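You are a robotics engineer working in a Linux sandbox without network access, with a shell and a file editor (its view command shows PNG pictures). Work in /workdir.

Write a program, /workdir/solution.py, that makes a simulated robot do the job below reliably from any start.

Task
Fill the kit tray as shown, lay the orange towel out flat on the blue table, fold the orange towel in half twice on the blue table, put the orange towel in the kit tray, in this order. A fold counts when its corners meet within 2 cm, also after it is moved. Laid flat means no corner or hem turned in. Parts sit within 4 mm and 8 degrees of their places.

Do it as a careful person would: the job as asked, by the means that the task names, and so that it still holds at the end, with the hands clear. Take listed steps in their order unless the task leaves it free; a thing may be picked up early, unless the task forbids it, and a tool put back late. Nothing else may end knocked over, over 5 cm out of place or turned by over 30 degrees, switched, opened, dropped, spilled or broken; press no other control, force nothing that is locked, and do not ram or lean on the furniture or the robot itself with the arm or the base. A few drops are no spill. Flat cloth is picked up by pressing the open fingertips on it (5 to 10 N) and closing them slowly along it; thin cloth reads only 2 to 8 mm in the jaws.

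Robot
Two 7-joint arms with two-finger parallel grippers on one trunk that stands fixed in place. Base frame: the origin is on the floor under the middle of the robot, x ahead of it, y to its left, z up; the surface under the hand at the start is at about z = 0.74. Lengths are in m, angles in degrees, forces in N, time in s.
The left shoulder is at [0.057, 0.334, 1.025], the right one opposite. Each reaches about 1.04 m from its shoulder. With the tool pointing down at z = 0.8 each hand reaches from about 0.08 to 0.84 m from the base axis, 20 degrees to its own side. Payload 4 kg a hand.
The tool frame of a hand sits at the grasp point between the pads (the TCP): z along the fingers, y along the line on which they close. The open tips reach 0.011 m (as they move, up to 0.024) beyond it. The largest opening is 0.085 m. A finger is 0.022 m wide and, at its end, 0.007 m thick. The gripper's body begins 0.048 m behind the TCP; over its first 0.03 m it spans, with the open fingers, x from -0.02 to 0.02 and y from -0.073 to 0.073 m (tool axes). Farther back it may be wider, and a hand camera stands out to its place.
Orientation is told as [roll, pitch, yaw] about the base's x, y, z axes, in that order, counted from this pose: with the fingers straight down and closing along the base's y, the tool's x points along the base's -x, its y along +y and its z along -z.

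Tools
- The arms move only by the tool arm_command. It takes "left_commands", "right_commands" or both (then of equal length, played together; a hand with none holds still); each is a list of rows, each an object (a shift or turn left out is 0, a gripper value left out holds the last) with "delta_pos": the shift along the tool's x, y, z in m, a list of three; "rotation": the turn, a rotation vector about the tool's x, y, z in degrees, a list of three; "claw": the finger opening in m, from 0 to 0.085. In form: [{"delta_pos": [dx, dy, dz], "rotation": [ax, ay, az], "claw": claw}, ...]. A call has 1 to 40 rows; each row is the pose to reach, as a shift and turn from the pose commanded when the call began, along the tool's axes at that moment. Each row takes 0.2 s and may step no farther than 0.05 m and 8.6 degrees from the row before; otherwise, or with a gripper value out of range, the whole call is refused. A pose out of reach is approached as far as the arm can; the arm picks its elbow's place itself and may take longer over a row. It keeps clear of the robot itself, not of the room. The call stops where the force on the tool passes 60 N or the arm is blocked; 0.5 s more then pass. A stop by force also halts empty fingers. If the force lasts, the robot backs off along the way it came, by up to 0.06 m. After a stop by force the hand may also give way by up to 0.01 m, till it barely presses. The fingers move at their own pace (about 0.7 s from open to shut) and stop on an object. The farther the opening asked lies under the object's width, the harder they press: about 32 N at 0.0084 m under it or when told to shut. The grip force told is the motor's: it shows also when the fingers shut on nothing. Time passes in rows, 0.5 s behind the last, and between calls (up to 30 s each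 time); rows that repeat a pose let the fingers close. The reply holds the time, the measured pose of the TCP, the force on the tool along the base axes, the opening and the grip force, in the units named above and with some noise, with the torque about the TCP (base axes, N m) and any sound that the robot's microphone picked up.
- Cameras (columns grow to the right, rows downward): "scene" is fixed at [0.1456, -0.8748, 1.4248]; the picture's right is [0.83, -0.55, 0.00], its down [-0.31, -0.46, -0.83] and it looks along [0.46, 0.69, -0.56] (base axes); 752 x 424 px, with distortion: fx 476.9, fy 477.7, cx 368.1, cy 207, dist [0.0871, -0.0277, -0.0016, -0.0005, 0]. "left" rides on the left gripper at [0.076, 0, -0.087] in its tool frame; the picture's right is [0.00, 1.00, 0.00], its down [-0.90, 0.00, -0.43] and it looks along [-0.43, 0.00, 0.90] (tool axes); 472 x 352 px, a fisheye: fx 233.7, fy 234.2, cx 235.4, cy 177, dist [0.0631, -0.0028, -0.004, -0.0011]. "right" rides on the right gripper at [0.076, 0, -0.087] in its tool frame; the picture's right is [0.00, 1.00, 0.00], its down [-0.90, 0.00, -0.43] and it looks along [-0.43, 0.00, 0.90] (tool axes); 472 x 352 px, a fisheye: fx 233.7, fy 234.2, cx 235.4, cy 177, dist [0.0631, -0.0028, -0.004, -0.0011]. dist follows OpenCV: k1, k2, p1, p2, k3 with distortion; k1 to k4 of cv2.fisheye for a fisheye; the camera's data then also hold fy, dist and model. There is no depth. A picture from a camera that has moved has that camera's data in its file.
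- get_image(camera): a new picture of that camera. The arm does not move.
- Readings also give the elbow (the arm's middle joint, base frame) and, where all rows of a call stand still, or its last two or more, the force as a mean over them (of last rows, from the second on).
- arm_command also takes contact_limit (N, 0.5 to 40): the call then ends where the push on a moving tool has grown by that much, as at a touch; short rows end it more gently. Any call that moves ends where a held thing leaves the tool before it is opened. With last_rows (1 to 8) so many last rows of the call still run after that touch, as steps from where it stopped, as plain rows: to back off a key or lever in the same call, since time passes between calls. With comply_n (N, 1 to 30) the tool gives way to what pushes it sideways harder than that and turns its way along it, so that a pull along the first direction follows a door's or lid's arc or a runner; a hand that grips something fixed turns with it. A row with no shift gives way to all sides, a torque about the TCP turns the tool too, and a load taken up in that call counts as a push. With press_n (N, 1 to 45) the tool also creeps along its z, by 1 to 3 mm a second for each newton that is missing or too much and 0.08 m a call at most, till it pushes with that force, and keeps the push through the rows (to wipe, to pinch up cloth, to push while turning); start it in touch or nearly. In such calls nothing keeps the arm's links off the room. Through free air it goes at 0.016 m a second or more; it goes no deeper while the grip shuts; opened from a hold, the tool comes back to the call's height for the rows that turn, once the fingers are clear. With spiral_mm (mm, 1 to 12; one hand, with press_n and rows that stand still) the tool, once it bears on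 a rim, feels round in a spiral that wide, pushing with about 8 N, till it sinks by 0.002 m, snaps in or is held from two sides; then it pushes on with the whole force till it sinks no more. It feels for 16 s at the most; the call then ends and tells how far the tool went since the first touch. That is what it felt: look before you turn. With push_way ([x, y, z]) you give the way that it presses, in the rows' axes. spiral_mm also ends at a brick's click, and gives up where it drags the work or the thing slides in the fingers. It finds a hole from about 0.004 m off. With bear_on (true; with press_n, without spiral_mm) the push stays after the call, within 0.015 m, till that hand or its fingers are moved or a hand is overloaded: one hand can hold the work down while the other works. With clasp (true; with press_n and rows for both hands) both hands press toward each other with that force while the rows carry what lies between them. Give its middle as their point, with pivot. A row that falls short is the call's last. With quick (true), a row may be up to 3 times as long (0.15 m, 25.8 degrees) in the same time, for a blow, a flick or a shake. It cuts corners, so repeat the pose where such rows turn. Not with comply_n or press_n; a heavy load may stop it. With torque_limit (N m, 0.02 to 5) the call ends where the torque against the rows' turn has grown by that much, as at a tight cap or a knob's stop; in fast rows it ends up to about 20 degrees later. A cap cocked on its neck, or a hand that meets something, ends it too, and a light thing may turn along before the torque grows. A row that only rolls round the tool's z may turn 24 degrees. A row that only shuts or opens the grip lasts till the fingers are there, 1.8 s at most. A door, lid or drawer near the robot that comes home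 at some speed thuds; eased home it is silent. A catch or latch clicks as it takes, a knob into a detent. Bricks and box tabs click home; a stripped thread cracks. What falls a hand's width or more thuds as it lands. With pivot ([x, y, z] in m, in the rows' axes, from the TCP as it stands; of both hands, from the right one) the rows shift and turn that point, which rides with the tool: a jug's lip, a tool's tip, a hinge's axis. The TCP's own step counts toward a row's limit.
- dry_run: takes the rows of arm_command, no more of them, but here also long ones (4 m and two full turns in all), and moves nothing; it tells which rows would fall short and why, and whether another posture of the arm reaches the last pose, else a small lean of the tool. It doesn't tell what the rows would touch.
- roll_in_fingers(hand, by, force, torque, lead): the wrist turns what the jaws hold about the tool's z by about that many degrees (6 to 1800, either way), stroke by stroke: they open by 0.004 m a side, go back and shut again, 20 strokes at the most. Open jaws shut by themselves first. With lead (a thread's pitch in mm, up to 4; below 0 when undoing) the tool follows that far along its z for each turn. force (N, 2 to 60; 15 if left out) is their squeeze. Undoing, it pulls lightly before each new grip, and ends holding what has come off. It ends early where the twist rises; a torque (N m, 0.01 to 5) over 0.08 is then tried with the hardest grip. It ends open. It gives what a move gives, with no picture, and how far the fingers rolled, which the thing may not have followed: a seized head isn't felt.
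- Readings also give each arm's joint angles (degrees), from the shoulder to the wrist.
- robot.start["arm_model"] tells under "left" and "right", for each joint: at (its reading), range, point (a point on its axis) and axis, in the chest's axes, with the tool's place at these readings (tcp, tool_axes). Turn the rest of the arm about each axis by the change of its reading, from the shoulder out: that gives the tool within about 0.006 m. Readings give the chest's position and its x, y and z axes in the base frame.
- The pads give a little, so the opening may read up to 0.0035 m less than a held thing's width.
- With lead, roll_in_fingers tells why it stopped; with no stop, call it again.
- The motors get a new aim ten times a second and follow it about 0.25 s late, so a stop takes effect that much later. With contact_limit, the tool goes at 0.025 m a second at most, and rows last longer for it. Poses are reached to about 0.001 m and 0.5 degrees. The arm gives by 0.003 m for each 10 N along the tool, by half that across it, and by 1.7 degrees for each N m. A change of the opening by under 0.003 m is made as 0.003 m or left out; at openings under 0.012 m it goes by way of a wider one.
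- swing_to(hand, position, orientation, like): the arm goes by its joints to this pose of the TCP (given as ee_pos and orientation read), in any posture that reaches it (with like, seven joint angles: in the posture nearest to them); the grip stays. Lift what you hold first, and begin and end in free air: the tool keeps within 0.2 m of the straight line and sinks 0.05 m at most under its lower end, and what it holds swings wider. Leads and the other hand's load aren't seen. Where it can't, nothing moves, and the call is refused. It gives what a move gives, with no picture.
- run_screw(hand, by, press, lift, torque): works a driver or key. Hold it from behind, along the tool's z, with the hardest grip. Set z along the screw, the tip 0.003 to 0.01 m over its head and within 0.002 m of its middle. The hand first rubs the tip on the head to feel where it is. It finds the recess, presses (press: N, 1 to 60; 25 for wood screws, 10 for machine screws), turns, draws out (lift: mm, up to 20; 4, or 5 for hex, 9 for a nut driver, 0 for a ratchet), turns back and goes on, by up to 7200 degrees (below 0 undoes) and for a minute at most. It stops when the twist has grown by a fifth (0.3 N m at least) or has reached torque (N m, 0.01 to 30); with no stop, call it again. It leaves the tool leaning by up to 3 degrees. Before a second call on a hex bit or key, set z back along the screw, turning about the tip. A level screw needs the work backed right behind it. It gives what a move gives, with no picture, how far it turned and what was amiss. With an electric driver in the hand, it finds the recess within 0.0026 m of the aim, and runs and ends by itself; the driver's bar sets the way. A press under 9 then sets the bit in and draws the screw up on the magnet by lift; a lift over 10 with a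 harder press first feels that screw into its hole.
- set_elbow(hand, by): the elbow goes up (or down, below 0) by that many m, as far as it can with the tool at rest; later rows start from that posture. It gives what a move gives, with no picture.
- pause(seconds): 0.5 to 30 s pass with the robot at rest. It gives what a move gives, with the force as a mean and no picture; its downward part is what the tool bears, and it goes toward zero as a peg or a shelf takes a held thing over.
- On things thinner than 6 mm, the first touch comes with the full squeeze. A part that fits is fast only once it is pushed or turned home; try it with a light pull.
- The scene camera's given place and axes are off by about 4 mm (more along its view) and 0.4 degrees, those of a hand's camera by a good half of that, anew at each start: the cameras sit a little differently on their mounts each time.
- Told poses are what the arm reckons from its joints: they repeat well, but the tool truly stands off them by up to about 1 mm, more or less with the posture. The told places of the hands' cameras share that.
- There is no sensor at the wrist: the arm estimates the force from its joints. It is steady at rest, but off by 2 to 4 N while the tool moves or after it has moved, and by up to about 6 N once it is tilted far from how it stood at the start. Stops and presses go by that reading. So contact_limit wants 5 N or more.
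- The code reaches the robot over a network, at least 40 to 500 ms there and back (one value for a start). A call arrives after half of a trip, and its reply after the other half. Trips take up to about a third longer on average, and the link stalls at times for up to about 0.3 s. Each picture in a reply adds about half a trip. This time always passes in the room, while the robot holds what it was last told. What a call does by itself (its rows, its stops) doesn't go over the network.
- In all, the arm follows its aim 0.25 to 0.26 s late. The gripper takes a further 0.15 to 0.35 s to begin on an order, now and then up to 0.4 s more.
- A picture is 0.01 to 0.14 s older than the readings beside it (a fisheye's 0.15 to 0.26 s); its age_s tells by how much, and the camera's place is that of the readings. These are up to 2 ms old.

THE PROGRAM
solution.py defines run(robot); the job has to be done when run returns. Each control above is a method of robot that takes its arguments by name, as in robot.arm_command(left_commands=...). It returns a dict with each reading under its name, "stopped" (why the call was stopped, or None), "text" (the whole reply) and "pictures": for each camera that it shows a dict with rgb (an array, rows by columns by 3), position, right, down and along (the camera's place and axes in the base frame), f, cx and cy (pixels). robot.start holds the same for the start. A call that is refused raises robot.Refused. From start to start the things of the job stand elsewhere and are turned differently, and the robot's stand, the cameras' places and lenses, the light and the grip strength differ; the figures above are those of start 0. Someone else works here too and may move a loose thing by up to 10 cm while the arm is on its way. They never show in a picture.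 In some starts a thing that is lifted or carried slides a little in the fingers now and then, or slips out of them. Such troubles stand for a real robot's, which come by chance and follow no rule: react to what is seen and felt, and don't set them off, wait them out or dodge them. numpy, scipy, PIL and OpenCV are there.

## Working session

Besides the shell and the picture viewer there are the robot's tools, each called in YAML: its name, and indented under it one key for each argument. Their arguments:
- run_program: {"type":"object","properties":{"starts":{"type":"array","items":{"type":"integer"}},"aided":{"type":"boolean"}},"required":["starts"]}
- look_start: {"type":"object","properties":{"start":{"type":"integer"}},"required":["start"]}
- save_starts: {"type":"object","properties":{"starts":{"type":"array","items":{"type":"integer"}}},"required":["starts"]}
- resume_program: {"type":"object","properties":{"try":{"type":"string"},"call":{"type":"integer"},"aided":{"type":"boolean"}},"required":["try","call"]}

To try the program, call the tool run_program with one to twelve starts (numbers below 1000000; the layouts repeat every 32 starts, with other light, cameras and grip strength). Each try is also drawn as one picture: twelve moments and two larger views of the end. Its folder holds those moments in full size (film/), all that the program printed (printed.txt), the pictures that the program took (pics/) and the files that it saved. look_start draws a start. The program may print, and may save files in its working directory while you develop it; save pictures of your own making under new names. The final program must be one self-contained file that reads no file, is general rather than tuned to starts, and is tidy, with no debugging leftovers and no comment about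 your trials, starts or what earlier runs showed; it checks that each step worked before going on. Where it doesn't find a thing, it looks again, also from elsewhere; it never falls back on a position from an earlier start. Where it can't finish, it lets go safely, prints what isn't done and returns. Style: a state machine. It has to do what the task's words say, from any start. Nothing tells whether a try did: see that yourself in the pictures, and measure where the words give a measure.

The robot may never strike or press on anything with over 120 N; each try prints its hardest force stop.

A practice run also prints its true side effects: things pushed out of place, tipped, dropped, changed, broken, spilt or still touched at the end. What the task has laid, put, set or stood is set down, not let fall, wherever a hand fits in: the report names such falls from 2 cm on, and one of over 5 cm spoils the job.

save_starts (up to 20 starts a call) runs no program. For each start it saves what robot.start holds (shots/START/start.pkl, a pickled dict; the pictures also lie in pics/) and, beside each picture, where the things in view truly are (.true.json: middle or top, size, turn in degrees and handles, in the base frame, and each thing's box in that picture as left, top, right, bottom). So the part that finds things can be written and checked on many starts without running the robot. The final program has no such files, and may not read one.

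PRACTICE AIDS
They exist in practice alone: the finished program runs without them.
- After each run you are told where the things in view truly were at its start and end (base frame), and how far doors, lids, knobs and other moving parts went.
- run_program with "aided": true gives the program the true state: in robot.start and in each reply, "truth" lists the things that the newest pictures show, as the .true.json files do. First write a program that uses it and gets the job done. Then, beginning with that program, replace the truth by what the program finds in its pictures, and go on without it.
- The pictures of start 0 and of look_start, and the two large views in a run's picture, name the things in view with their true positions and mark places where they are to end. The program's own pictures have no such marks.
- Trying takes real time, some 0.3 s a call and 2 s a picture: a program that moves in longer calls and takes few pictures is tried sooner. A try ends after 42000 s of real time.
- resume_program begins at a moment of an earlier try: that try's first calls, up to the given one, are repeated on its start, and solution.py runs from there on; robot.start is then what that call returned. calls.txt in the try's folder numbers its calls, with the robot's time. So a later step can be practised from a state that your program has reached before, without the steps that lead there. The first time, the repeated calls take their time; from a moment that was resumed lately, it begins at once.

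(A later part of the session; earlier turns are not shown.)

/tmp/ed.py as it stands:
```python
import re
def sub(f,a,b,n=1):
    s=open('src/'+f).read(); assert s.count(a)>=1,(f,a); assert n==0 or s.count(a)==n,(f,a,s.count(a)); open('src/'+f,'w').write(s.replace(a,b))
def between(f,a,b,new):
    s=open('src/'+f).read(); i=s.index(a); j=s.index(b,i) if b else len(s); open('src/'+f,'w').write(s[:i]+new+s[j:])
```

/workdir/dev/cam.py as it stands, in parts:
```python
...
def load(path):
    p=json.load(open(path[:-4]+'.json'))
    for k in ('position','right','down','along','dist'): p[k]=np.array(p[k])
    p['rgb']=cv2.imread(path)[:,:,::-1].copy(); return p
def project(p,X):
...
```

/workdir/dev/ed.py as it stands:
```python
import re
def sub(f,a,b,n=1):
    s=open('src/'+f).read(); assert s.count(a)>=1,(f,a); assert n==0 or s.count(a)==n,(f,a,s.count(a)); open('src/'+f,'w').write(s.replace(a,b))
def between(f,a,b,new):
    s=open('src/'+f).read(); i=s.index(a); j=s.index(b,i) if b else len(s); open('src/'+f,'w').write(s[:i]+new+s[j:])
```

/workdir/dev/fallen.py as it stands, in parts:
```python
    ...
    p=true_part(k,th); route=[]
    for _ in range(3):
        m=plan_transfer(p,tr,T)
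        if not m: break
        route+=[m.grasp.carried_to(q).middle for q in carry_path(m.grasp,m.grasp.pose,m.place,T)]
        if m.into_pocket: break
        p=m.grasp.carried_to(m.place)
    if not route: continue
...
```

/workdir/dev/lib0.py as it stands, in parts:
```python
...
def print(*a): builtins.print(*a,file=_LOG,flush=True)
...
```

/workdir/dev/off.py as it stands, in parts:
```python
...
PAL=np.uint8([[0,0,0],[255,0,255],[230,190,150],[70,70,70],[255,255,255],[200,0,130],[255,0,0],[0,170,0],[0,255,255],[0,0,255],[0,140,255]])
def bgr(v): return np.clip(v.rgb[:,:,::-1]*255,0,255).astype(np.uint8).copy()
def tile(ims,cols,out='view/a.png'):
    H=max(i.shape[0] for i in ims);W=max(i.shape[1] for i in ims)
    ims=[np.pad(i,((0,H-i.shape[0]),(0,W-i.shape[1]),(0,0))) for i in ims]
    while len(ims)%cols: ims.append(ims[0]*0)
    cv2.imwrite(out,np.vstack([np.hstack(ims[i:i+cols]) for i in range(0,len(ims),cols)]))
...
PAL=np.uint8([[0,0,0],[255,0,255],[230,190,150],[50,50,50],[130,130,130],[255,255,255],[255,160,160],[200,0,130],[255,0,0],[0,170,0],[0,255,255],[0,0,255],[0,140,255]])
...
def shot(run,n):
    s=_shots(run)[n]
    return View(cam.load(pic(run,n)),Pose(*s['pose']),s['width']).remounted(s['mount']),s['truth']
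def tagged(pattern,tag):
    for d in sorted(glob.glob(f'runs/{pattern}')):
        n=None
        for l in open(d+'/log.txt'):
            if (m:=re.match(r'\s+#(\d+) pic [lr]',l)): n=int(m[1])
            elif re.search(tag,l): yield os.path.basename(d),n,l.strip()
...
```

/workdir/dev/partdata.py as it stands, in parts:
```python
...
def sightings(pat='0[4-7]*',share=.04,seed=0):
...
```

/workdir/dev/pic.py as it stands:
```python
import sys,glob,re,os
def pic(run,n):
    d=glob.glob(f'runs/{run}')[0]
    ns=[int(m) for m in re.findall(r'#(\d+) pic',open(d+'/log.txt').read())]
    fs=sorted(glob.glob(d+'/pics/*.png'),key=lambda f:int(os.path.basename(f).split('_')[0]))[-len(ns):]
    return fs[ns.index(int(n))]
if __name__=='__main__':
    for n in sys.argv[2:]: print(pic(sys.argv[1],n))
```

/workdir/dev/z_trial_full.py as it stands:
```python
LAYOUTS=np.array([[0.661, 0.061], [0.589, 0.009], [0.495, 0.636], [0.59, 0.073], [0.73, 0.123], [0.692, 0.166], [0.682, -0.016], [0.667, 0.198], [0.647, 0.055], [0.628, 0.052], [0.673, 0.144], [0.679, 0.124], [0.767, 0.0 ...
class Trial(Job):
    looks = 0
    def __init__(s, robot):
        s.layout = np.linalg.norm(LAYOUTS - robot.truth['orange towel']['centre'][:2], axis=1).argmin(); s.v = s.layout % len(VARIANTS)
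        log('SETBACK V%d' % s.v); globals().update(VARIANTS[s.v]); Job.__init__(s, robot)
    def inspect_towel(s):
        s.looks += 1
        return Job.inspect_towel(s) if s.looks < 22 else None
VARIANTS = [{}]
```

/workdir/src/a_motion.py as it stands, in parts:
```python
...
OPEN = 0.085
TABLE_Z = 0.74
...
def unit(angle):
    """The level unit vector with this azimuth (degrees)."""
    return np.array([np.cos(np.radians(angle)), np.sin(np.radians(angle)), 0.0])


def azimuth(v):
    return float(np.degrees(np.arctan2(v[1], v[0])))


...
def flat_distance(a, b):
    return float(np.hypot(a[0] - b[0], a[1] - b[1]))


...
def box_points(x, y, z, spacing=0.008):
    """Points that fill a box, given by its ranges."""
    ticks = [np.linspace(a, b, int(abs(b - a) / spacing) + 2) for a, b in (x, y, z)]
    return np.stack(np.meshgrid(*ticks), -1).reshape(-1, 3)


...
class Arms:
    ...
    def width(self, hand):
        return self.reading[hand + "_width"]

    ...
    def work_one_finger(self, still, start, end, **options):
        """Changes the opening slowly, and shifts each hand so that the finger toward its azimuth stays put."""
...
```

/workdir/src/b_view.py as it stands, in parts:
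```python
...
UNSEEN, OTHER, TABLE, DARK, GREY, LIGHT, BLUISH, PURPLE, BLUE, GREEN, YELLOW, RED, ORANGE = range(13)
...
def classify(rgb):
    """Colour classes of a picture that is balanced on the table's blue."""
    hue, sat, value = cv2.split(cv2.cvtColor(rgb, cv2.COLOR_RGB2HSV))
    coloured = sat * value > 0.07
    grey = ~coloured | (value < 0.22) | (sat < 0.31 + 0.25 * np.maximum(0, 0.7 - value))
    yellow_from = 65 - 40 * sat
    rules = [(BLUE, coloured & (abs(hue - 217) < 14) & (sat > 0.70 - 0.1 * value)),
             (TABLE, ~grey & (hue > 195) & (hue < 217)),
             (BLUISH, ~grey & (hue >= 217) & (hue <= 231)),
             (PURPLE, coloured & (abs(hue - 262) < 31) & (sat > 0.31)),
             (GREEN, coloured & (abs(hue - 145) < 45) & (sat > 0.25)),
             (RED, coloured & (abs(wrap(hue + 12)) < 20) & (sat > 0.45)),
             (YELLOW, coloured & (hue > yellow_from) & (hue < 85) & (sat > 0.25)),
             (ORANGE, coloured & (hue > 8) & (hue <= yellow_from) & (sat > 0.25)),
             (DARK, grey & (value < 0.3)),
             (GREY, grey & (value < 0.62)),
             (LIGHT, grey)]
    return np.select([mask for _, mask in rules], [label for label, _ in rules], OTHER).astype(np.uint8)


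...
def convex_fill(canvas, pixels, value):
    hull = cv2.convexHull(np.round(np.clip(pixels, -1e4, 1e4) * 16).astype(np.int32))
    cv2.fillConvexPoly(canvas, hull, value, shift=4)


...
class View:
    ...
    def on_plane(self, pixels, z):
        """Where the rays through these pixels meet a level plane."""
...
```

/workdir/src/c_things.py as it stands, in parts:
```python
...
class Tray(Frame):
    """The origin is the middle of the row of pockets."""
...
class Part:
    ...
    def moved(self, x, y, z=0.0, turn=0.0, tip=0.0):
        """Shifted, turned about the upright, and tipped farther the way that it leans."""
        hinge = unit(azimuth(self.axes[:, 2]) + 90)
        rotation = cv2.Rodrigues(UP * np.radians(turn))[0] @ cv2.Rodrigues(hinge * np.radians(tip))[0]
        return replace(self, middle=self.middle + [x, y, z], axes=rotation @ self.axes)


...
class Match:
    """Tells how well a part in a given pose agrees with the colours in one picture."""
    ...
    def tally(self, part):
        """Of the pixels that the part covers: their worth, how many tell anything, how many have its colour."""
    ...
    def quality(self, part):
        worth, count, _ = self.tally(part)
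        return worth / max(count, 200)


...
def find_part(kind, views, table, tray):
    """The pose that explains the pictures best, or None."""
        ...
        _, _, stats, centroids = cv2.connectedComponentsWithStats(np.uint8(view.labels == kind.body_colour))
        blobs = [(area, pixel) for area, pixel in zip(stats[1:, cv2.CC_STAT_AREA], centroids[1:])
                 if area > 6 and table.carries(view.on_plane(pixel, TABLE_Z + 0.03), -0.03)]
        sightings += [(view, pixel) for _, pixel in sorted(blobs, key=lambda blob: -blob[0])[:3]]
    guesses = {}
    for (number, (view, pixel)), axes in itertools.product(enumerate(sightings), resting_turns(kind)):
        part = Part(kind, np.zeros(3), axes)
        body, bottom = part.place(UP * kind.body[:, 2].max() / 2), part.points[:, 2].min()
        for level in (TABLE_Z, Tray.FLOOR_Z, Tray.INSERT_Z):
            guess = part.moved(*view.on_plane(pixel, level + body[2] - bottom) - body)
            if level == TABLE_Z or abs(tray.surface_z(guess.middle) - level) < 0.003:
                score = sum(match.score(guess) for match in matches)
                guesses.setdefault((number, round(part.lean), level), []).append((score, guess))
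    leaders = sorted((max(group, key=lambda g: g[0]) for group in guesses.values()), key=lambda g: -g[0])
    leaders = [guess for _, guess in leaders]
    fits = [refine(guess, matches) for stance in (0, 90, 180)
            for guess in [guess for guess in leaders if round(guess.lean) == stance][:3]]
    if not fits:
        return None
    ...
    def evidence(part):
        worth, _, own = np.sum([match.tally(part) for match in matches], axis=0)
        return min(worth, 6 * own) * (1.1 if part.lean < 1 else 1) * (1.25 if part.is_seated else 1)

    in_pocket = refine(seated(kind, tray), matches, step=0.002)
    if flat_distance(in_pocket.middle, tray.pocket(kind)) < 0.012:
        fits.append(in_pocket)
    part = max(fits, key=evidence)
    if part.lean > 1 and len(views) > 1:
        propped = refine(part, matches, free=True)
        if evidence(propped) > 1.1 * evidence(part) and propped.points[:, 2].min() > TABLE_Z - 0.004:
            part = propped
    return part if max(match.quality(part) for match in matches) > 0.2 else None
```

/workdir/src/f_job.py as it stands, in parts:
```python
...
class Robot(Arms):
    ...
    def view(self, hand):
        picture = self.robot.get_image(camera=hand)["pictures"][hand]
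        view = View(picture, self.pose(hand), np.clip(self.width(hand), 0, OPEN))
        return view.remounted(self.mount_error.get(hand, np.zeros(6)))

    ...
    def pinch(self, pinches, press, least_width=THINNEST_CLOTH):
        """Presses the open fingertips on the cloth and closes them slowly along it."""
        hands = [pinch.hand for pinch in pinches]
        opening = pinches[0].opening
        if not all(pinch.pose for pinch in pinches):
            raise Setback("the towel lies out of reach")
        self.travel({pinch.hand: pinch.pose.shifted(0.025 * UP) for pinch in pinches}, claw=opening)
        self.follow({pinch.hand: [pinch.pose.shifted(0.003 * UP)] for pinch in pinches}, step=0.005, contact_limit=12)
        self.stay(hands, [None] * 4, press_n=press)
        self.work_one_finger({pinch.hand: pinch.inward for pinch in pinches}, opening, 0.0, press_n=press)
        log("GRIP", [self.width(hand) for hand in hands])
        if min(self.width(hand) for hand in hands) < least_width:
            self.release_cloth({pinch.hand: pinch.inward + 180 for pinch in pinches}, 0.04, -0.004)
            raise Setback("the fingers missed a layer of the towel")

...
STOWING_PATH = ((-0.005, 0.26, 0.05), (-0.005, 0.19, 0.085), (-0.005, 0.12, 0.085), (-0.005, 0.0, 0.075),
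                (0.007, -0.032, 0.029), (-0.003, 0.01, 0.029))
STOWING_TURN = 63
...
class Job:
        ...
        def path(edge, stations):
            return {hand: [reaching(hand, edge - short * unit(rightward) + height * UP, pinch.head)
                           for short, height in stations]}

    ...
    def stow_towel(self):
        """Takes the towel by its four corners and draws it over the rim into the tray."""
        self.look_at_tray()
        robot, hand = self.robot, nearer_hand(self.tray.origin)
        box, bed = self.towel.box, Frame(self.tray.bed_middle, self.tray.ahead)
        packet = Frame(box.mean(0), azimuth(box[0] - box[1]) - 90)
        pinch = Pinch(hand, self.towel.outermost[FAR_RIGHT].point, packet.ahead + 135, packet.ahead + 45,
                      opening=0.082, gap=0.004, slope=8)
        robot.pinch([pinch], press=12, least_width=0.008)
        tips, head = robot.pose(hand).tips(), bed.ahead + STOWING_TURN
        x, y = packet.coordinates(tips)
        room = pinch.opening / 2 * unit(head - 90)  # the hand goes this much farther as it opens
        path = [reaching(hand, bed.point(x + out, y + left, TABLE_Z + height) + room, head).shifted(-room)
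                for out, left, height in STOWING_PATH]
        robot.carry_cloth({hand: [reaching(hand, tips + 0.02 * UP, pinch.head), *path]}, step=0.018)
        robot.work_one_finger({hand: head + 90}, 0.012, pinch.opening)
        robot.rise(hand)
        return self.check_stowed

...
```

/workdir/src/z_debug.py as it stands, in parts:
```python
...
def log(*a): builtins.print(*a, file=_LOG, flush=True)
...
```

```bash
cd /workdir && grep -E "^PART wax p close( SEATED)? \[ *(-?[0-9]{2,}\.|[-0-9.]+ +-?[0-9]{2,}\.)" runs/0[4-7]*/log.txt | cut -c6-110 | grep -v 077_; python3 - <<'EOF'
import pickle,numpy as np
R=pickle.load(open('/tmp/R.pkl','rb'))
for k in ('close','survey'):
    for t in ('ok','fallen'):
        q=sorted((round(float(max(r[-1])),2),r[0].split()[1]) for r in R if r[0].endswith(k) and r[1]==t and r[2]<25); print(k,t,len(q),q[:6])
EOF
cat > /tmp/v.py <<'EOF'
exec(open('dev/off.py').read())
ims=[];labs=[]
for run,n in (('077_start174',143),('077_start174',147),('073_start168',171),('073_start168',174)):
    v,T=shot(run,n); ims.append(bgr(v)[:290,40:430]); labs.append(PAL[v.labels][:290,40:430]); print(T['wax pot']['centre'])
tile(ims+labs,4)
EOF
rm -f view/a.png; python3 /tmp/v.py
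```

```text
042_start37/log.txt:PART wax p close [ 23.1 -21.7  -2.5] lean 90/0 
042_start37/log.txt:PART wax p close [50.8 -2.6 17.5] lean 25/0 
042_start37/log.txt:PART wax p close [53.4 -3.  30.2] lean 22/0 
042_start37/log.txt:PART wax p close [ 23.4 -22.2  -2.5] lean 90/0 
042_start37/log.txt:PART wax p close [ 24.  -20.3  -2.5] lean 90/0 
042_start37/log.txt:PART wax p close [53.6 -2.2 46.7] lean 18/0 
042_start37/log.txt:PART wax p close [52.5 -5.  23.7] lean 23/0 
042_start37/log.txt:PART wax p close [53.7 -1.9 57. ] lean 16/0 
close ok 121 [(0.33, 'wax'), (0.34, 'wax'), (0.38, 'wax'), (0.39, 'wax'), (0.4, 'wax'), (0.41, 'wax')]
close fallen 33 [(0.43, 'rain'), (0.53, 'rain'), (0.57, 'rain'), (0.63, 'rain'), (0.7, 'scent'), (0.81, 'appli')]
survey ok 152 [(0.25, 'wax'), (0.31, 'wax'), (0.31, 'wax'), (0.33, 'wax'), (0.34, 'wax'), (0.36, 'wax')]
survey fallen 21 [(0.46, 'scent'), (0.56, 'scent'), (0.61, 'rain'), (0.63, 'rain'), (0.75, 'rain'), (0.76, 'appli')]
[0.674, 0.282, 0.764]
[0.674, 0.282, 0.764]
[0.669, -0.615, 0.764]
[0.669, -0.615, 0.764]
```

View /workdir/view/a.png

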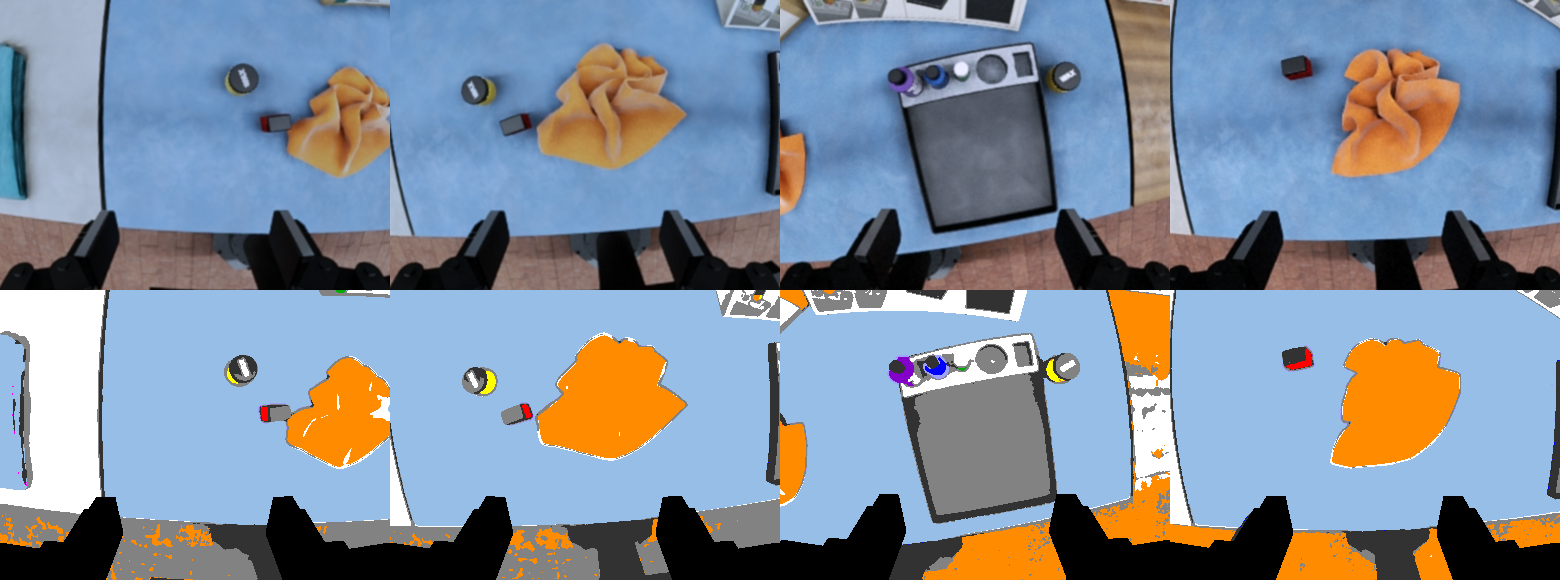

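```bash
cd /workdir && cat > /tmp/d.py <<'EOF'
exec(open('dev/partdata.py').read())
_r=refine
def refine(part,ms,**k):
    p=_r(part,ms,**k); print('   ',((part.middle-C)*1e3).round(),'%.0f'%part.lean,'->',((p.middle-C)*1e3).round(),np.sum([m.tally(p) for m in ms],axis=0).round()); return p
for s in itertools.chain(sightings('077_start174',0),sightings('073_start168',0)):
    if s['name'].split()[0][-3:] not in('147','174'): continue
    C=np.array(s['true']['centre']); print(s['name']); find_part(s['kind'],s['views'],s['table'],s['tray'])
    refine(Part(s['kind'],C,np.eye(3)),[Match(s['kind'],v,s['tray']) for v in s['views']])
EOF
python3 /tmp/d.py
```

```text
077_start174:147 wax p survey
    [ 164. -517.    0.] 0 -> [ 140. -543.    0.] [-1285. 13950.   421.]
    [ 167. -536.    0.] 0 -> [ 139. -548.    0.] [-1282. 13893.   423.]
    [ 169. -587.    0.] 0 -> [ 148. -629.    0.] [  483. 13275.     0.]
    [ 155. -518.    1.] 90 -> [ 161. -518.    1.] [-1043. 11582.   342.]
    [ 157. -536.    1.] 90 -> [ 159. -520.    1.] [-1018. 11547.   342.]
    [ 158. -580.    1.] 90 -> [ 189. -622.    1.] [ 900. 6530.    4.]
    [ 160. -541.    0.] 180 -> [ 170. -537.    0.] [-5187. 11225.   344.]
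    [ 158. -523.    0.] 180 -> [ 186. -526.    0.] [-4616.  9294.   342.]
    [ 162. -576.    0.] 180 -> [ 243. -585.    0.] [0. 0. 0.]
    [  28. -770.    8.] 0 -> [  23. -770.    8.] [2367. 8052.    0.]
    [ 189. -622.    1.] 90 -> [ 169. -628.   -8.] [ 1833. 10824.    78.]
    [0. 0. 0.] 0 -> [1. 0. 0.] [ 5899. 15259.  2148.]
073_start168:174 wax p survey
    [-5. 20.  0.] 0 -> [-4. 17.  0.] [ -75. 7625. 1368.]
    [-6. 28.  1.] 90 -> [ 0. 30.  1.] [-102. 7162. 1368.]
    [-6. 24.  0.] 180 -> [-7. 33.  0.] [-1868.  7365.  1358.]
    [ 34. 127.   8.] 0 -> [ 30. 129.   8.] [3078. 7285.    0.]
    [0. 0. 0.] 0 -> [ 0. -1.  0.] [2788. 7643. 1350.]
```

```bash
cd /workdir && cat > /tmp/e.py <<'EOF'
exec(open('dev/off.py').read())
rows=[]
for d in sorted(glob.glob('runs/0[4-7]*')):
    if not os.path.exists(d+'/log.txt') or not os.path.exists(d+'/views.pkl'): continue
    run=d[5:]; L=open(d+'/log.txt').read()
    if len(glob.glob(d+'/pics/*.png'))<len(re.findall(r'#\d+ pic',L)): continue
    for _,n,l in list(tagged(run,'^PART wax p close'))[:2]:
        v,T=shot(run,n); t=T['wax pot']; h,s,val=cv2.split(cv2.cvtColor(v.rgb,cv2.COLOR_RGB2HSV))
        m=np.zeros_like(v.labels); convex_fill(m,v.project(np.array(t['centre'])+box_points(*[(-.03,.03)]*3)),1)
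        warm=ndimage.binary_erosion(np.isin(v.labels,(YELLOW,ORANGE)),iterations=2)
        tw=np.zeros_like(m); convex_fill(tw,v.project(np.array(T['orange towel']['centre'])+box_points((-.12,.12),(-.12,.12),(0,0))),1)
        W=warm&(m>0)&(v.labels==YELLOW); O=warm&(tw>0)&(m==0)&(v.labels==YELLOW)
        f=lambda M:np.round([M.sum(),*np.percentile((h-65+40*s)[M],[50,90]),*np.percentile(val[M],[10,50,90])],2) if M.sum()>20 else np.zeros(6)
        rows.append((run+':%d'%n,t['tilt'],f(W),f(O)))
print(len(rows))
for r in rows:
    if r[3][0]>300 or r[1]>20: print(*r)
A=np.array([r[2] for r in rows if r[2][0]>0]); print(np.percentile(A,[2,50,98,100],axis=0))
EOF
time python3 /tmp/e.py
```

```text
302
052_start80:171 0 [276.    10.31  11.82   0.48   0.57   0.65] [549.     1.35   2.56   0.73   0.73   0.73]
073_start159:155 0 [202.    13.57  15.35   0.33   0.42   0.52] [613.     0.47   1.26   0.71   0.71   0.72]
077_start170:171 0 [145.     9.55  11.97   0.33   0.43   0.52] [6886.      3.87    6.39    0.63    0.64    0.64]
077_start170:188 0 [179.    10.3   14.28   0.33   0.41   0.5 ] [3895.      1.44    2.9     0.66    0.66    0.66]
077_start176:203 0 [251.     9.14  10.93   0.48   0.57   0.64] [1910.      1.6     5.22    0.69    0.69    0.69]
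[[112.       2.5966   4.9692   0.26     0.3898   0.5098]
 [200.       9.24    11.76     0.445    0.54     0.61  ]
 [281.08    13.6804  15.2618   0.56     0.6302   0.7202]
 [313.      15.04    17.79     0.61     0.69     0.76  ]]
real	0m14.477s
user	0m11.872s
sys	0m1.276s
```

```bash
cd /workdir && rm -rf old/src_085 && cp -r src old/src_085 && python3 - <<'EOF'
exec(open('dev/ed.py').read())
sub('b_view.py','''    yellow_from = 65 - 40 * sat
''','''    amid_cloth = cv2.blur(np.float32(~grey & (hue < 85)), (51, 51))  # in strong light the towel turns yellowish
    yellow_from = 65 - 40 * sat + 12 * np.maximum(0, amid_cloth - 0.25)
''',1)
sub('c_things.py','''        for level in (TABLE_Z, Tray.FLOOR_Z, Tray.INSERT_Z):
            guess = part.moved(*view.on_plane(pixel, level + body[2] - bottom) - body)
''','''        for level, behind in itertools.product((TABLE_Z, Tray.FLOOR_Z, Tray.INSERT_Z), (0, 0.35 * kind.width)):
            sighted = view.on_plane(pixel, level + body[2] - bottom)
            guess = part.moved(*sighted + behind * unit(azimuth(sighted - view.position)) - body)
''',1)
sub('c_things.py','''    return part if max(match.quality(part) for match in matches) > 0.2 else None
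''','''    covered = max(match.tally(part)[1] for match in matches)
    return part if max(match.quality(part) for match in matches) > 0.24 and evidence(part) > 0.1 * covered else None
''',1)
EOF
cat > /tmp/c2.py <<'EOF'
exec(open('dev/partdata.py').read())
O={r[0]:r for r in pickle.load(open('/tmp/R.pkl','rb'))}; E=[]
for s in sightings():
    p=find_part(s['kind'],s['views'],s['table'],s['tray']); o=O[s['name']]
    if not p: print(s['name'],'NONE; was e%.0f'%o[2]); continue
    e=1e3*flat_distance(p.middle,s['true']['centre']); E.append((e,o[2]))
    if abs(e-o[2])>2.5 or e>15 or abs(p.lean-s['true']['tilt'])>30: print(s['name'],'e %.0f was %.0f lean %.0f was %.0f true %.0f'%(e,o[2],p.lean,o[3],s['true']['tilt']))
print(np.median(E,axis=0))
EOF
time python3 /tmp/c2.py
```

```text
043_start0:128 rain  survey e 14 was 21 lean 90 was 60 true 90
054_start107:105 rain  survey e 21 was 21 lean 90 was 90 true 90
054_start108:110 rain  survey e 26 was 26 lean 74 was 74 true 0
055_start127:229 appli survey e 18 was 18 lean 90 was 90 true 90
057_start258:112 rain  survey e 27 was 27 lean 0 was 0 true 0
073_start168:174 wax p survey e 1 was 132 lean 0 was 0 true 0
073_start169:244 appli survey e 15 was 15 lean 180 was 180 true 90
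077_start170:171 wax p close e 2 was 152 lean 0 was 180 true 0
077_start170:188 wax p close e 2 was 152 lean 0 was 180 true 0
077_start170:205 wax p close e 2 was 154 lean 0 was 180 true 0
077_start170:222 wax p close e 2 was 152 lean 0 was 180 true 0
077_start174:111 wax p survey e 1 was 649 lean 0 was 90 true 0
077_start174:147 wax p survey e 1 was 650 lean 0 was 90 true 0
077_start174:154 wax p close NONE; was e548
077_start174:165 wax p survey e 1 was 614 lean 0 was 90 true 0
[1.8328 1.9823]
real	3m20.430s
user	3m10.118s
sys	0m6.154s
```

```bash
cd /workdir && python3 - <<'EOF'
exec(open('dev/ed.py').read())
sub('f_job.py','''        self.work_one_finger({pinch.hand: pinch.inward for pinch in pinches}, opening, 0.0, press_n=press)
''','''        for _ in range(3):
            self.work_one_finger({pinch.hand: pinch.inward for pinch in pinches}, opening, 0.0, press_n=press)
            if not self.reading["stopped"]:
                break
            opening = min(opening, max(self.width(hand) for hand in hands))
''',1)
sub('f_job.py','(0.007, -0.032, 0.029), (-0.003, 0.01, 0.029))','(0.007, -0.032, 0.029), (-0.003, 0.01, 0.029), (-0.004, 0.013, 0.055))',1)
sub('f_job.py','opening=0.082, gap=0.004, slope=8','opening=OPEN, gap=0.002, slope=8',1)
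sub('f_job.py','''        robot.work_one_finger({hand: head + 90}, 0.012, pinch.opening)
''','''        for a, b in zip((.012, .018, .024, .030, .036, .044), (.018, .024, .030, .036, .044, pinch.opening)):
            robot.work_one_finger({hand: head + 90}, a, b)
            if b < .05: robot.view(hand); log("DROP", b)
''',1)
EOF
cp dev/z_trial_full.py src/z_trial.py; sh build.sh
```

```text
(no output)
```

run_program:
  starts: [182,183,184,185,186,187,188,189,190,191,192,193]
  aided: true

```text
start 182: the program ran to its end; ended at 1024 s after 456 calls; force stops 0; side effects: none; picture: runs/086_start182/film.png
truly, at the start (base frame, m): gloss bottle middle [0.564, 0.503, 0.798], turned 42.0 degrees; rain repellent bottle middle [0.43, 0.039, 0.783], turned -162.0 degrees; scent vial middle [0.722, 0.331, 0.773], turned 173.0 degrees; wax pot middle [0.441, 0.295, 0.764], turned 84.0 degrees; applicator block middle [0.435, 0.131, 0.766], turned 73.0 degrees; orange towel middle [0.661, 0.164, 0.759], its own corners [[0.724, 0.226, 0.743], [0.72, 0.072, 0.743], [0.623, 0.04, 0.743], [0.618, 0.335, 0.743]], 36% lying open; blue table top [0.744, -0.06, 0.74], turned -90.0 degrees; kit tray top [0.545, -0.395, 0.744], turned -90.0 degrees
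truly, at the end (base frame, m): gloss bottle middle [0.701, -0.296, 0.806], turned -10.0 degrees; rain repellent bottle middle [0.702, -0.343, 0.791], turned -131.0 degrees; scent vial middle [0.701, -0.385, 0.781], turned 11.0 degrees; wax pot middle [0.702, -0.437, 0.772], turned -25.0 degrees; applicator block middle [0.703, -0.492, 0.774], turned -90.0 degrees; orange towel middle [0.537, -0.386, 0.756], its own corners [[0.624, -0.462, 0.751], [0.626, -0.453, 0.747], [0.628, -0.448, 0.764], [0.621, -0.463, 0.763]], 26% lying open; blue table top [0.744, -0.06, 0.74], turned -90.0 degrees; kit tray top [0.545, -0.393, 0.744], turned -90.0 degrees; wheel nut middle [0.49, -1.0, 0.755], turned -90.0 degrees; folded t-shirt middle [0.615, 0.928, 0.769], turned -89.0 degrees; folded t-shirt middle [0.611, 0.918, 0.749], turned -91.0 degrees; wheel nut middle [0.585, -0.99, 0.755], turned -90.0 degrees
Setback in carry_part: a move ended early (stopped in row 6 (left hand): the held thing left the tool; the commanded pose is now the measured one)
Done: the tray is filled, and the towel lies folded in it.

start 183: the program ran to its end; ended at 1334 s after 598 calls; force stops 0; side effects: none; picture: runs/086_start183/film.png
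truly, at the start (base frame, m): gloss bottle middle [0.514, 0.444, 0.798], turned 134.0 degrees; rain repellent bottle middle [0.441, 0.14, 0.783], turned 80.0 degrees; scent vial middle [0.749, 0.282, 0.773], turned 19.0 degrees; wax pot middle [0.445, 0.034, 0.764], turned -64.0 degrees; applicator block middle [0.513, 0.298, 0.766], turned 84.0 degrees; orange towel middle [0.616, 0.044, 0.76], its own corners [[0.663, 0.132, 0.743], [0.714, -0.007, 0.745], [0.637, -0.095, 0.76], [0.492, 0.169, 0.743]], 36% lying open; blue table top [0.744, -0.11, 0.74], turned -90.0 degrees; kit tray top [0.545, -0.445, 0.744], turned -90.0 degrees; kit tray middle [0.58, -0.445, 0.756], turned -90.0 degrees
truly, at the end (base frame, m): gloss bottle middle [0.702, -0.349, 0.806], turned 74.0 degrees; rain repellent bottle middle [0.702, -0.397, 0.791], turned -56.0 degrees; scent vial middle [0.701, -0.438, 0.781], turned -151.0 degrees; wax pot middle [0.702, -0.49, 0.772], turned 149.0 degrees; applicator block middle [0.701, -0.546, 0.774], turned -90.0 degrees; orange towel middle [0.549, -0.438, 0.755], its own corners [[0.627, -0.522, 0.748], [0.631, -0.525, 0.753], [0.629, -0.508, 0.767], [0.63, -0.512, 0.747]], 28% lying open; blue table top [0.744, -0.11, 0.74], turned -90.0 degrees; kit tray top [0.545, -0.445, 0.744], turned -90.0 degrees; wheel nut middle [0.49, -1.05, 0.755], turned -90.0 degrees; wheel nut middle [0.585, -1.04, 0.755], turned -90.0 degrees
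Setback in carry_part: a move ended early (stopped in row 38 (right hand): the held thing left the tool; the commanded pose is now the measured one)
Setback in carry_part: a move ended early (stopped in row 39 (right hand): the held thing left the tool; the commanded pose is now the measured one)
Setback in carry_part: a move ended early (stopped in row 12 (right hand): the held thing left the tool; the commanded pose is now the measured one)
Setback in shake_out: a move ended early (stopped in row 3 (right hand): the held thing left the tool; the commanded pose is now the measured one)
Done: the tray is filled, and the towel lies folded in it.

start 184: the program ran to its end; ended at 777 s after 333 calls; force stops 0; side effects: none; picture: runs/086_start184/film.png
truly, at the start (base frame, m): gloss bottle middle [0.407, 0.291, 0.798], turned 96.0 degrees; rain repellent bottle middle [0.626, 0.417, 0.783], turned 86.0 degrees; scent vial middle [0.423, 0.41, 0.773], turned -96.0 degrees; wax pot middle [0.444, 0.22, 0.764], turned -79.0 degrees; applicator block middle [0.731, 0.197, 0.766], turned 101.0 degrees; orange towel middle [0.668, 0.114, 0.759], its own corners [[0.709, 0.177, 0.743], [0.752, 0.041, 0.743], [0.653, -0.019, 0.743], [0.564, 0.273, 0.743]], 39% lying open; blue table top [0.744, -0.11, 0.74], turned -90.0 degrees; kit tray top [0.545, -0.445, 0.744], turned -90.0 degrees; kit tray middle [0.58, -0.445, 0.756], turned -90.0 degrees
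truly, at the end (base frame, m): gloss bottle middle [0.703, -0.348, 0.806], turned 36.0 degrees; rain repellent bottle middle [0.702, -0.397, 0.791], turned -86.0 degrees; scent vial middle [0.701, -0.437, 0.781], turned -66.0 degrees; wax pot middle [0.702, -0.489, 0.772], turned 161.0 degrees; applicator block middle [0.702, -0.545, 0.774], turned -90.0 degrees; orange towel middle [0.547, -0.438, 0.755], its own corners [[0.63, -0.511, 0.763], [0.628, -0.5, 0.747], [0.635, -0.518, 0.747], [0.63, -0.521, 0.752]], 27% lying open; blue table top [0.744, -0.11, 0.74], turned -90.0 degrees; kit tray top [0.545, -0.445, 0.744], turned -90.0 degrees; folded t-shirt middle [0.615, 0.878, 0.769], turned -89.0 degrees; folded t-shirt middle [0.611, 0.868, 0.749], turned -91.0 degrees; wheel nut middle [0.49, -1.05, 0.755], turned -90.0 degrees; wheel nut middle [0.585, -1.04, 0.755], turned -90.0 degrees
Done: the tray is filled, and the towel lies folded in it.

start 185: the program ran to its end; ended at 675 s after 314 calls; force stops 0; side effects: none; picture: runs/086_start185/film.png
truly, at the start (base frame, m): gloss bottle middle [0.427, 0.054, 0.798], turned 81.0 degrees; rain repellent bottle middle [0.698, 0.248, 0.783], turned 53.0 degrees; scent vial middle [0.5, 0.332, 0.773], turned 112.0 degrees; wax pot middle [0.461, 0.197, 0.764], turned -92.0 degrees; applicator block middle [0.625, 0.281, 0.766], turned 77.0 degrees; orange towel middle [0.609, 0.004, 0.76], its own corners [[0.646, 0.087, 0.745], [0.71, -0.039, 0.747], [0.64, -0.121, 0.743], [0.486, 0.13, 0.743]], 35% lying open; blue table top [0.744, -0.16, 0.74], turned -90.0 degrees; kit tray top [0.545, -0.495, 0.744], turned -90.0 degrees; kit tray middle [0.58, -0.495, 0.756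], turned -90.0 degrees
truly, at the end (base frame, m): gloss bottle middle [0.702, -0.398, 0.806], turned 36.0 degrees; rain repellent bottle middle [0.702, -0.447, 0.791], turned -90.0 degrees; scent vial middle [0.702, -0.487, 0.781], turned 142.0 degrees; wax pot middle [0.702, -0.539, 0.772], turned 148.0 degrees; applicator block middle [0.702, -0.595, 0.774], turned -90.0 degrees; orange towel middle [0.545, -0.491, 0.756], its own corners [[0.631, -0.554, 0.766], [0.632, -0.549, 0.747], [0.633, -0.57, 0.747], [0.637, -0.568, 0.752]], 27% lying open; blue table top [0.744, -0.16, 0.74], turned -90.0 degrees; kit tray top [0.545, -0.495, 0.744], turned -90.0 degrees; folded t-shirt middle [0.615, 0.828, 0.769], turned -89.0 degrees; folded t-shirt middle [0.611, 0.818, 0.749], turned -91.0 degrees; wheel nut middle [0.49, -1.1, 0.755], turned -90.0 degrees
Done: the tray is filled, and the towel lies folded in it.

start 186: the program ran to its end; ended at 780 s after 350 calls; force stops 0; side effects: none; picture: runs/086_start186/film.png
truly, at the start (base frame, m): gloss bottle middle [0.648, 0.336, 0.798], turned 19.0 degrees; rain repellent bottle middle [0.733, 0.221, 0.783], turned -126.0 degrees; scent vial middle [0.492, 0.215, 0.773], turned -178.0 degrees; wax pot middle [0.548, 0.293, 0.764], turned 170.0 degrees; applicator block middle [0.718, 0.338, 0.766], turned 46.0 degrees; orange towel middle [0.739, 0.081, 0.759], its own corners [[0.779, 0.163, 0.743], [0.833, 0.027, 0.749], [0.762, -0.043, 0.743], [0.625, 0.218, 0.743]], 35% lying open; blue table top [0.844, -0.11, 0.74], turned -90.0 degrees; kit tray top [0.645, -0.445, 0.744], turned -90.0 degrees; kit tray middle [0.68, -0.445, 0.756], turned -90.0 degrees
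truly, at the end (base frame, m): gloss bottle middle [0.804, -0.348, 0.806], turned -27.0 degrees; rain repellent bottle middle [0.804, -0.397, 0.791], turned -114.0 degrees; scent vial middle [0.804, -0.437, 0.781], turned -179.0 degrees; wax pot middle [0.803, -0.488, 0.772], turned 64.0 degrees; applicator block middle [0.804, -0.544, 0.774], turned 90.0 degrees; orange towel middle [0.647, -0.436, 0.756], its own corners [[0.729, -0.506, 0.765], [0.728, -0.498, 0.747], [0.727, -0.522, 0.747], [0.733, -0.519, 0.751]], 27% lying open; blue table top [0.844, -0.11, 0.74], turned -90.0 degrees; kit tray top [0.646, -0.445, 0.744], turned -90.0 degrees
Done: the tray is filled, and the towel lies folded in it.

start 187: the program ran to its end; ended at 916 s after 389 calls; force stops 0; side effects: none; picture: runs/086_start187/film.png
truly, at the start (base frame, m): gloss bottle middle [0.526, 0.003, 0.798], turned -28.0 degrees; rain repellent bottle middle [0.54, 0.327, 0.783], turned -66.0 degrees; scent vial middle [0.693, 0.419, 0.773], turned 64.0 degrees; wax pot middle [0.636, 0.338, 0.764], turned -132.0 degrees; applicator block middle [0.468, 0.2, 0.766], turned -153.0 degrees; orange towel middle [0.683, 0.106, 0.76], its own corners [[0.719, 0.189, 0.743], [0.781, 0.057, 0.747], [0.699, -0.025, 0.743], [0.564, 0.206, 0.743]], 34% lying open; blue table top [0.794, -0.06, 0.74], turned -90.0 degrees; kit tray top [0.595, -0.395, 0.744], turned -90.0 degrees; kit tray middle [0.63, -0.395, 0.756], turned -90.0 degrees
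truly, at the end (base frame, m): gloss bottle middle [0.752, -0.301, 0.806], turned -57.0 degrees; rain repellent bottle middle [0.753, -0.349, 0.791], turned -50.0 degrees; scent vial middle [0.753, -0.389, 0.781], turned 71.0 degrees; wax pot middle [0.754, -0.441, 0.772], turned 90.0 degrees; applicator block middle [0.755, -0.498, 0.774], turned 91.0 degrees; orange towel middle [0.588, -0.399, 0.756], its own corners [[0.689, -0.436, 0.767], [0.688, -0.455, 0.757], [0.691, -0.451, 0.751], [0.694, -0.441, 0.747]], 27% lying open; blue table top [0.794, -0.06, 0.74], turned -90.0 degrees; kit tray top [0.596, -0.401, 0.744], turned -89.0 degrees; wheel nut middle [0.54, -1.0, 0.755], turned -90.0 degrees; folded t-shirt middle [0.665, 0.928, 0.769], turned -89.0 degrees; folded t-shirt middle [0.661, 0.918, 0.749], turned -91.0 degrees; wheel nut middle [0.635, -0.99, 0.755], turned -90.0 degrees
Setback in pick_part: the wax pot has moved
Setback in spread_towel: a move ended early (stopped in row 16 (right hand): the held thing left the tool; the commanded pose is now the measured one)
Setback in trail_towel: a move ended early (stopped in row 1 (right hand): the held thing left the tool; the commanded pose is now the measured one)
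Done: the tray is filled, and the towel lies folded in it.

start 188: the program ran to its end; ended at 743 s after 341 calls; force stops 0; side effects: none; picture: runs/086_start188/film.png
truly, at the start (base frame, m): gloss bottle middle [0.461, 0.426, 0.798], turned 125.0 degrees; rain repellent bottle middle [0.447, 0.243, 0.783], turned -98.0 degrees; scent vial middle [0.53, 0.344, 0.773], turned 124.0 degrees; wax pot middle [0.439, 0.157, 0.764], turned -13.0 degrees; applicator block middle [0.824, 0.368, 0.766], turned 116.0 degrees; orange towel middle [0.633, 0.089, 0.76], its own corners [[0.681, 0.133, 0.743], [0.698, -0.002, 0.748], [0.614, -0.042, 0.757], [0.573, 0.249, 0.743]], 34% lying open; blue table top [0.744, -0.11, 0.74], turned -90.0 degrees; kit tray top [0.545, -0.445, 0.744], turned -90.0 degrees
truly, at the end (base frame, m): gloss bottle middle [0.702, -0.347, 0.806], turned 60.0 degrees; rain repellent bottle middle [0.702, -0.393, 0.791], turned -68.0 degrees; scent vial middle [0.702, -0.435, 0.781], turned 154.0 degrees; wax pot middle [0.702, -0.488, 0.772], turned -175.0 degrees; applicator block middle [0.702, -0.543, 0.774], turned -90.0 degrees; orange towel middle [0.547, -0.438, 0.756], its own corners [[0.636, -0.506, 0.765], [0.63, -0.505, 0.747], [0.631, -0.519, 0.747], [0.635, -0.516, 0.753]], 27% lying open; blue table top [0.744, -0.11, 0.74], turned -90.0 degrees; kit tray top [0.545, -0.444, 0.744], turned -90.0 degrees; folded t-shirt middle [0.615, 0.878, 0.769], turned -89.0 degrees; folded t-shirt middle [0.611, 0.868, 0.749], turned -91.0 degrees; wheel nut middle [0.49, -1.05, 0.755], turned -90.0 degrees; wheel nut middle [0.585, -1.04, 0.755], turned -90.0 degrees
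Setback in carry_part: a move ended early (stopped in row 40 (right hand): the held thing left the tool; the commanded pose is now the measured one)
Done: the tray is filled, and the towel lies folded in it.

start 189: the program ran to its end; ended at 812 s after 356 calls; force stops 0; side effects: none; picture: runs/086_start189/film.png
truly, at the start (base frame, m): gloss bottle middle [0.516, 0.237, 0.798], turned -63.0 degrees; rain repellent bottle middle [0.785, 0.267, 0.783], turned 2.0 degrees; scent vial middle [0.703, 0.245, 0.773], turned -43.0 degrees; wax pot middle [0.489, 0.338, 0.764], turned -160.0 degrees; applicator block middle [0.426, 0.124, 0.766], turned 84.0 degrees; orange towel middle [0.612, 0.015, 0.759], its own corners [[0.654, 0.09, 0.743], [0.7, -0.05, 0.747], [0.602, -0.12, 0.743], [0.517, 0.12, 0.743]], 35% lying open; blue table top [0.744, -0.16, 0.74], turned -90.0 degrees; kit tray top [0.545, -0.495, 0.744], turned -90.0 degrees
truly, at the end (base frame, m): gloss bottle middle [0.703, -0.399, 0.806], turned -108.0 degrees; rain repellent bottle middle [0.702, -0.449, 0.791], turned -158.0 degrees; scent vial middle [0.702, -0.49, 0.781], turned 163.0 degrees; wax pot middle [0.702, -0.54, 0.772], turned 94.0 degrees; applicator block middle [0.701, -0.597, 0.774], turned -90.0 degrees; orange towel middle [0.545, -0.49, 0.756], its own corners [[0.629, -0.562, 0.764], [0.624, -0.558, 0.747], [0.626, -0.573, 0.747], [0.631, -0.57, 0.752]], 27% lying open; blue table top [0.744, -0.16, 0.74], turned -90.0 degrees; kit tray top [0.545, -0.496, 0.744], turned -90.0 degrees; wheel nut middle [0.49, -1.1, 0.755], turned -90.0 degrees
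Setback in pick_part: the wax pot has moved
Done: the tray is filled, and the towel lies folded in it.

start 190: the program ran to its end; ended at 811 s after 333 calls; force stops 0; side effects: none; picture: runs/086_start190/film.png
truly, at the start (base frame, m): gloss bottle middle [0.481, 0.415, 0.798], turned -141.0 degrees; rain repellent bottle middle [0.749, 0.392, 0.783], turned 88.0 degrees; scent vial middle [0.486, 0.116, 0.773], turned -105.0 degrees; wax pot middle [0.693, 0.278, 0.764], turned 45.0 degrees; applicator block middle [0.472, 0.219, 0.766], turned -138.0 degrees; orange towel middle [0.66, 0.089, 0.76], its own corners [[0.702, 0.175, 0.743], [0.758, 0.038, 0.744], [0.669, -0.053, 0.756], [0.548, 0.218, 0.743]], 35% lying open; blue table top [0.794, -0.06, 0.74], turned -90.0 degrees; kit tray top [0.595, -0.395, 0.744], turned -90.0 degrees
truly, at the end (base frame, m): gloss bottle middle [0.751, -0.297, 0.806], turned 159.0 degrees; rain repellent bottle middle [0.752, -0.345, 0.791], turned 82.0 degrees; scent vial middle [0.753, -0.387, 0.781], turned -74.0 degrees; wax pot middle [0.752, -0.439, 0.772], turned -85.0 degrees; applicator block middle [0.752, -0.496, 0.774], turned 90.0 degrees; orange towel middle [0.594, -0.39, 0.755], its own corners [[0.68, -0.451, 0.765], [0.683, -0.45, 0.747], [0.685, -0.465, 0.747], [0.685, -0.463, 0.755]], 26% lying open; blue table top [0.794, -0.06, 0.74], turned -90.0 degrees; kit tray top [0.595, -0.395, 0.744], turned -90.0 degrees; wheel nut middle [0.54, -1.0, 0.755], turned -90.0 degrees; folded t-shirt middle [0.665, 0.928, 0.769], turned -89.0 degrees; folded t-shirt middle [0.661, 0.918, 0.749], turned -91.0 degrees; wheel nut middle [0.635, -0.99, 0.755], turned -90.0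 degrees
Done: the tray is filled, and the towel lies folded in it.

start 191: the program ran to its end; ended at 780 s after 333 calls; force stops 0; side effects: none; picture: runs/086_start191/film.png
truly, at the start (base frame, m): gloss bottle middle [0.482, 0.274, 0.798], turned -113.0 degrees; rain repellent bottle middle [0.544, 0.25, 0.783], turned -94.0 degrees; scent vial middle [0.67, 0.206, 0.773], turned 12.0 degrees; wax pot middle [0.44, 0.11, 0.764], turned -68.0 degrees; applicator block middle [0.566, 0.393, 0.766], turned 18.0 degrees; orange towel middle [0.643, -0.006, 0.76], its own corners [[0.689, 0.038, 0.743], [0.708, -0.099, 0.745], [0.626, -0.136, 0.757], [0.574, 0.157, 0.743]], 35% lying open; blue table top [0.744, -0.16, 0.74], turned -90.0 degrees; kit tray top [0.545, -0.495, 0.744], turned -90.0 degrees; kit tray middle [0.58, -0.495, 0.756], turned -90.0 degrees
truly, at the end (base frame, m): gloss bottle middle [0.702, -0.397, 0.806], turned -173.0 degrees; rain repellent bottle middle [0.702, -0.445, 0.791], turned -50.0 degrees; scent vial middle [0.702, -0.487, 0.781], turned -136.0 degrees; wax pot middle [0.701, -0.538, 0.772], turned -174.0 degrees; applicator block middle [0.702, -0.595, 0.774], turned -90.0 degrees; orange towel middle [0.545, -0.487, 0.755], its own corners [[0.628, -0.556, 0.765], [0.626, -0.548, 0.747], [0.631, -0.569, 0.747], [0.631, -0.571, 0.752]], 27% lying open; blue table top [0.744, -0.16, 0.74], turned -90.0 degrees; kit tray top [0.545, -0.495, 0.744], turned -90.0 degrees; folded t-shirt middle [0.615, 0.828, 0.769], turned -89.0 degrees; folded t-shirt middle [0.611, 0.818, 0.749], turned -91.0 degrees; wheel nut middle [0.49, -1.1, 0.755], turned -90.0 degrees
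Done: the tray is filled, and the towel lies folded in it.

start 192: the program ran to its end; ended at 1836 s after 722 calls; force stops 0; side effects: none; picture: runs/086_start192/film.png
truly, at the start (base frame, m): gloss bottle middle [0.771, 0.319, 0.798], turned 16.0 degrees; rain repellent bottle middle [0.522, 0.451, 0.783], turned 104.0 degrees; scent vial middle [0.456, -0.041, 0.773], turned 102.0 degrees; wax pot middle [0.582, 0.357, 0.764], turned 113.0 degrees; applicator block middle [0.687, 0.208, 0.766], turned -104.0 degrees; orange towel middle [0.661, 0.061, 0.76], its own corners [[0.711, 0.133, 0.743], [0.746, -0.009, 0.748], [0.653, -0.071, 0.743], [0.568, 0.214, 0.743]], 36% lying open; blue table top [0.744, -0.11, 0.74], turned -90.0 degrees; kit tray top [0.545, -0.445, 0.744], turned -90.0 degrees; kit tray middle [0.58, -0.445, 0.756], turned -90.0 degrees
truly, at the end (base frame, m): gloss bottle middle [0.702, -0.348, 0.806], turned -63.0 degrees; rain repellent bottle middle [0.702, -0.397, 0.791], turned -82.0 degrees; scent vial middle [0.701, -0.438, 0.781], turned -18.0 degrees; wax pot middle [0.702, -0.489, 0.772], turned -25.0 degrees; applicator block middle [0.702, -0.545, 0.774], turned 90.0 degrees; orange towel middle [0.536, -0.483, 0.755], its own corners [[0.62, -0.563, 0.753], [0.617, -0.563, 0.747], [0.623, -0.555, 0.747], [0.618, -0.551, 0.766]], 26% lying open; blue table top [0.744, -0.11, 0.74], turned -90.0 degrees; kit tray top [0.545, -0.445, 0.744], turned -90.0 degrees; wheel nut middle [0.49, -1.05, 0.755], turned -90.0 degrees; wheel nut middle [0.585, -1.04, 0.755], turned -90.0 degrees
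Setback in spread_towel: the towel has slipped out
Setback in shake_out: the fingers missed a layer of the towel
Done: the tray is filled, and the towel lies folded in it.

start 193: the program ran to its end; ended at 741 s after 316 calls; force stops 0; side effects: none; picture: runs/086_start193/film.png
truly, at the start (base frame, m): gloss bottle middle [0.679, 0.176, 0.798], turned -85.0 degrees; rain repellent bottle middle [0.47, 0.203, 0.783], turned 141.0 degrees; scent vial middle [0.654, 0.234, 0.773], turned 0.0 degrees; wax pot middle [0.427, 0.044, 0.764], turned -146.0 degrees; applicator block middle [0.468, 0.277, 0.766], turned 45.0 degrees; orange towel middle [0.589, 0.009, 0.759], its own corners [[0.638, 0.081, 0.744], [0.676, -0.061, 0.744], [0.561, -0.133, 0.752], [0.501, 0.169, 0.743]], 37% lying open; blue table top [0.744, -0.16, 0.74], turned -90.0 degrees; kit tray top [0.545, -0.495, 0.744], turned -90.0 degrees; kit tray middle [0.58, -0.495, 0.756], turned -90.0 degrees
truly, at the end (base frame, m): gloss bottle middle [0.702, -0.401, 0.806], turned -146.0 degrees; rain repellent bottle middle [0.702, -0.449, 0.791], turned -10.0 degrees; scent vial middle [0.702, -0.49, 0.781], turned -155.0 degrees; wax pot middle [0.702, -0.542, 0.772], turned 138.0 degrees; applicator block middle [0.702, -0.598, 0.774], turned -90.0 degrees; orange towel middle [0.547, -0.49, 0.755], its own corners [[0.628, -0.562, 0.765], [0.627, -0.558, 0.747], [0.628, -0.577, 0.747], [0.631, -0.575, 0.753]], 27% lying open; blue table top [0.744, -0.16, 0.74], turned -90.0 degrees; kit tray top [0.545, -0.496, 0.744], turned -90.0 degrees; folded t-shirt middle [0.615, 0.828, 0.769], turned -89.0 degrees; folded t-shirt middle [0.611, 0.818, 0.749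], turned -91.0 degrees; wheel nut middle [0.49, -1.1, 0.755], turned -90.0 degrees
Done: the tray is filled, and the towel lies folded in it.
```

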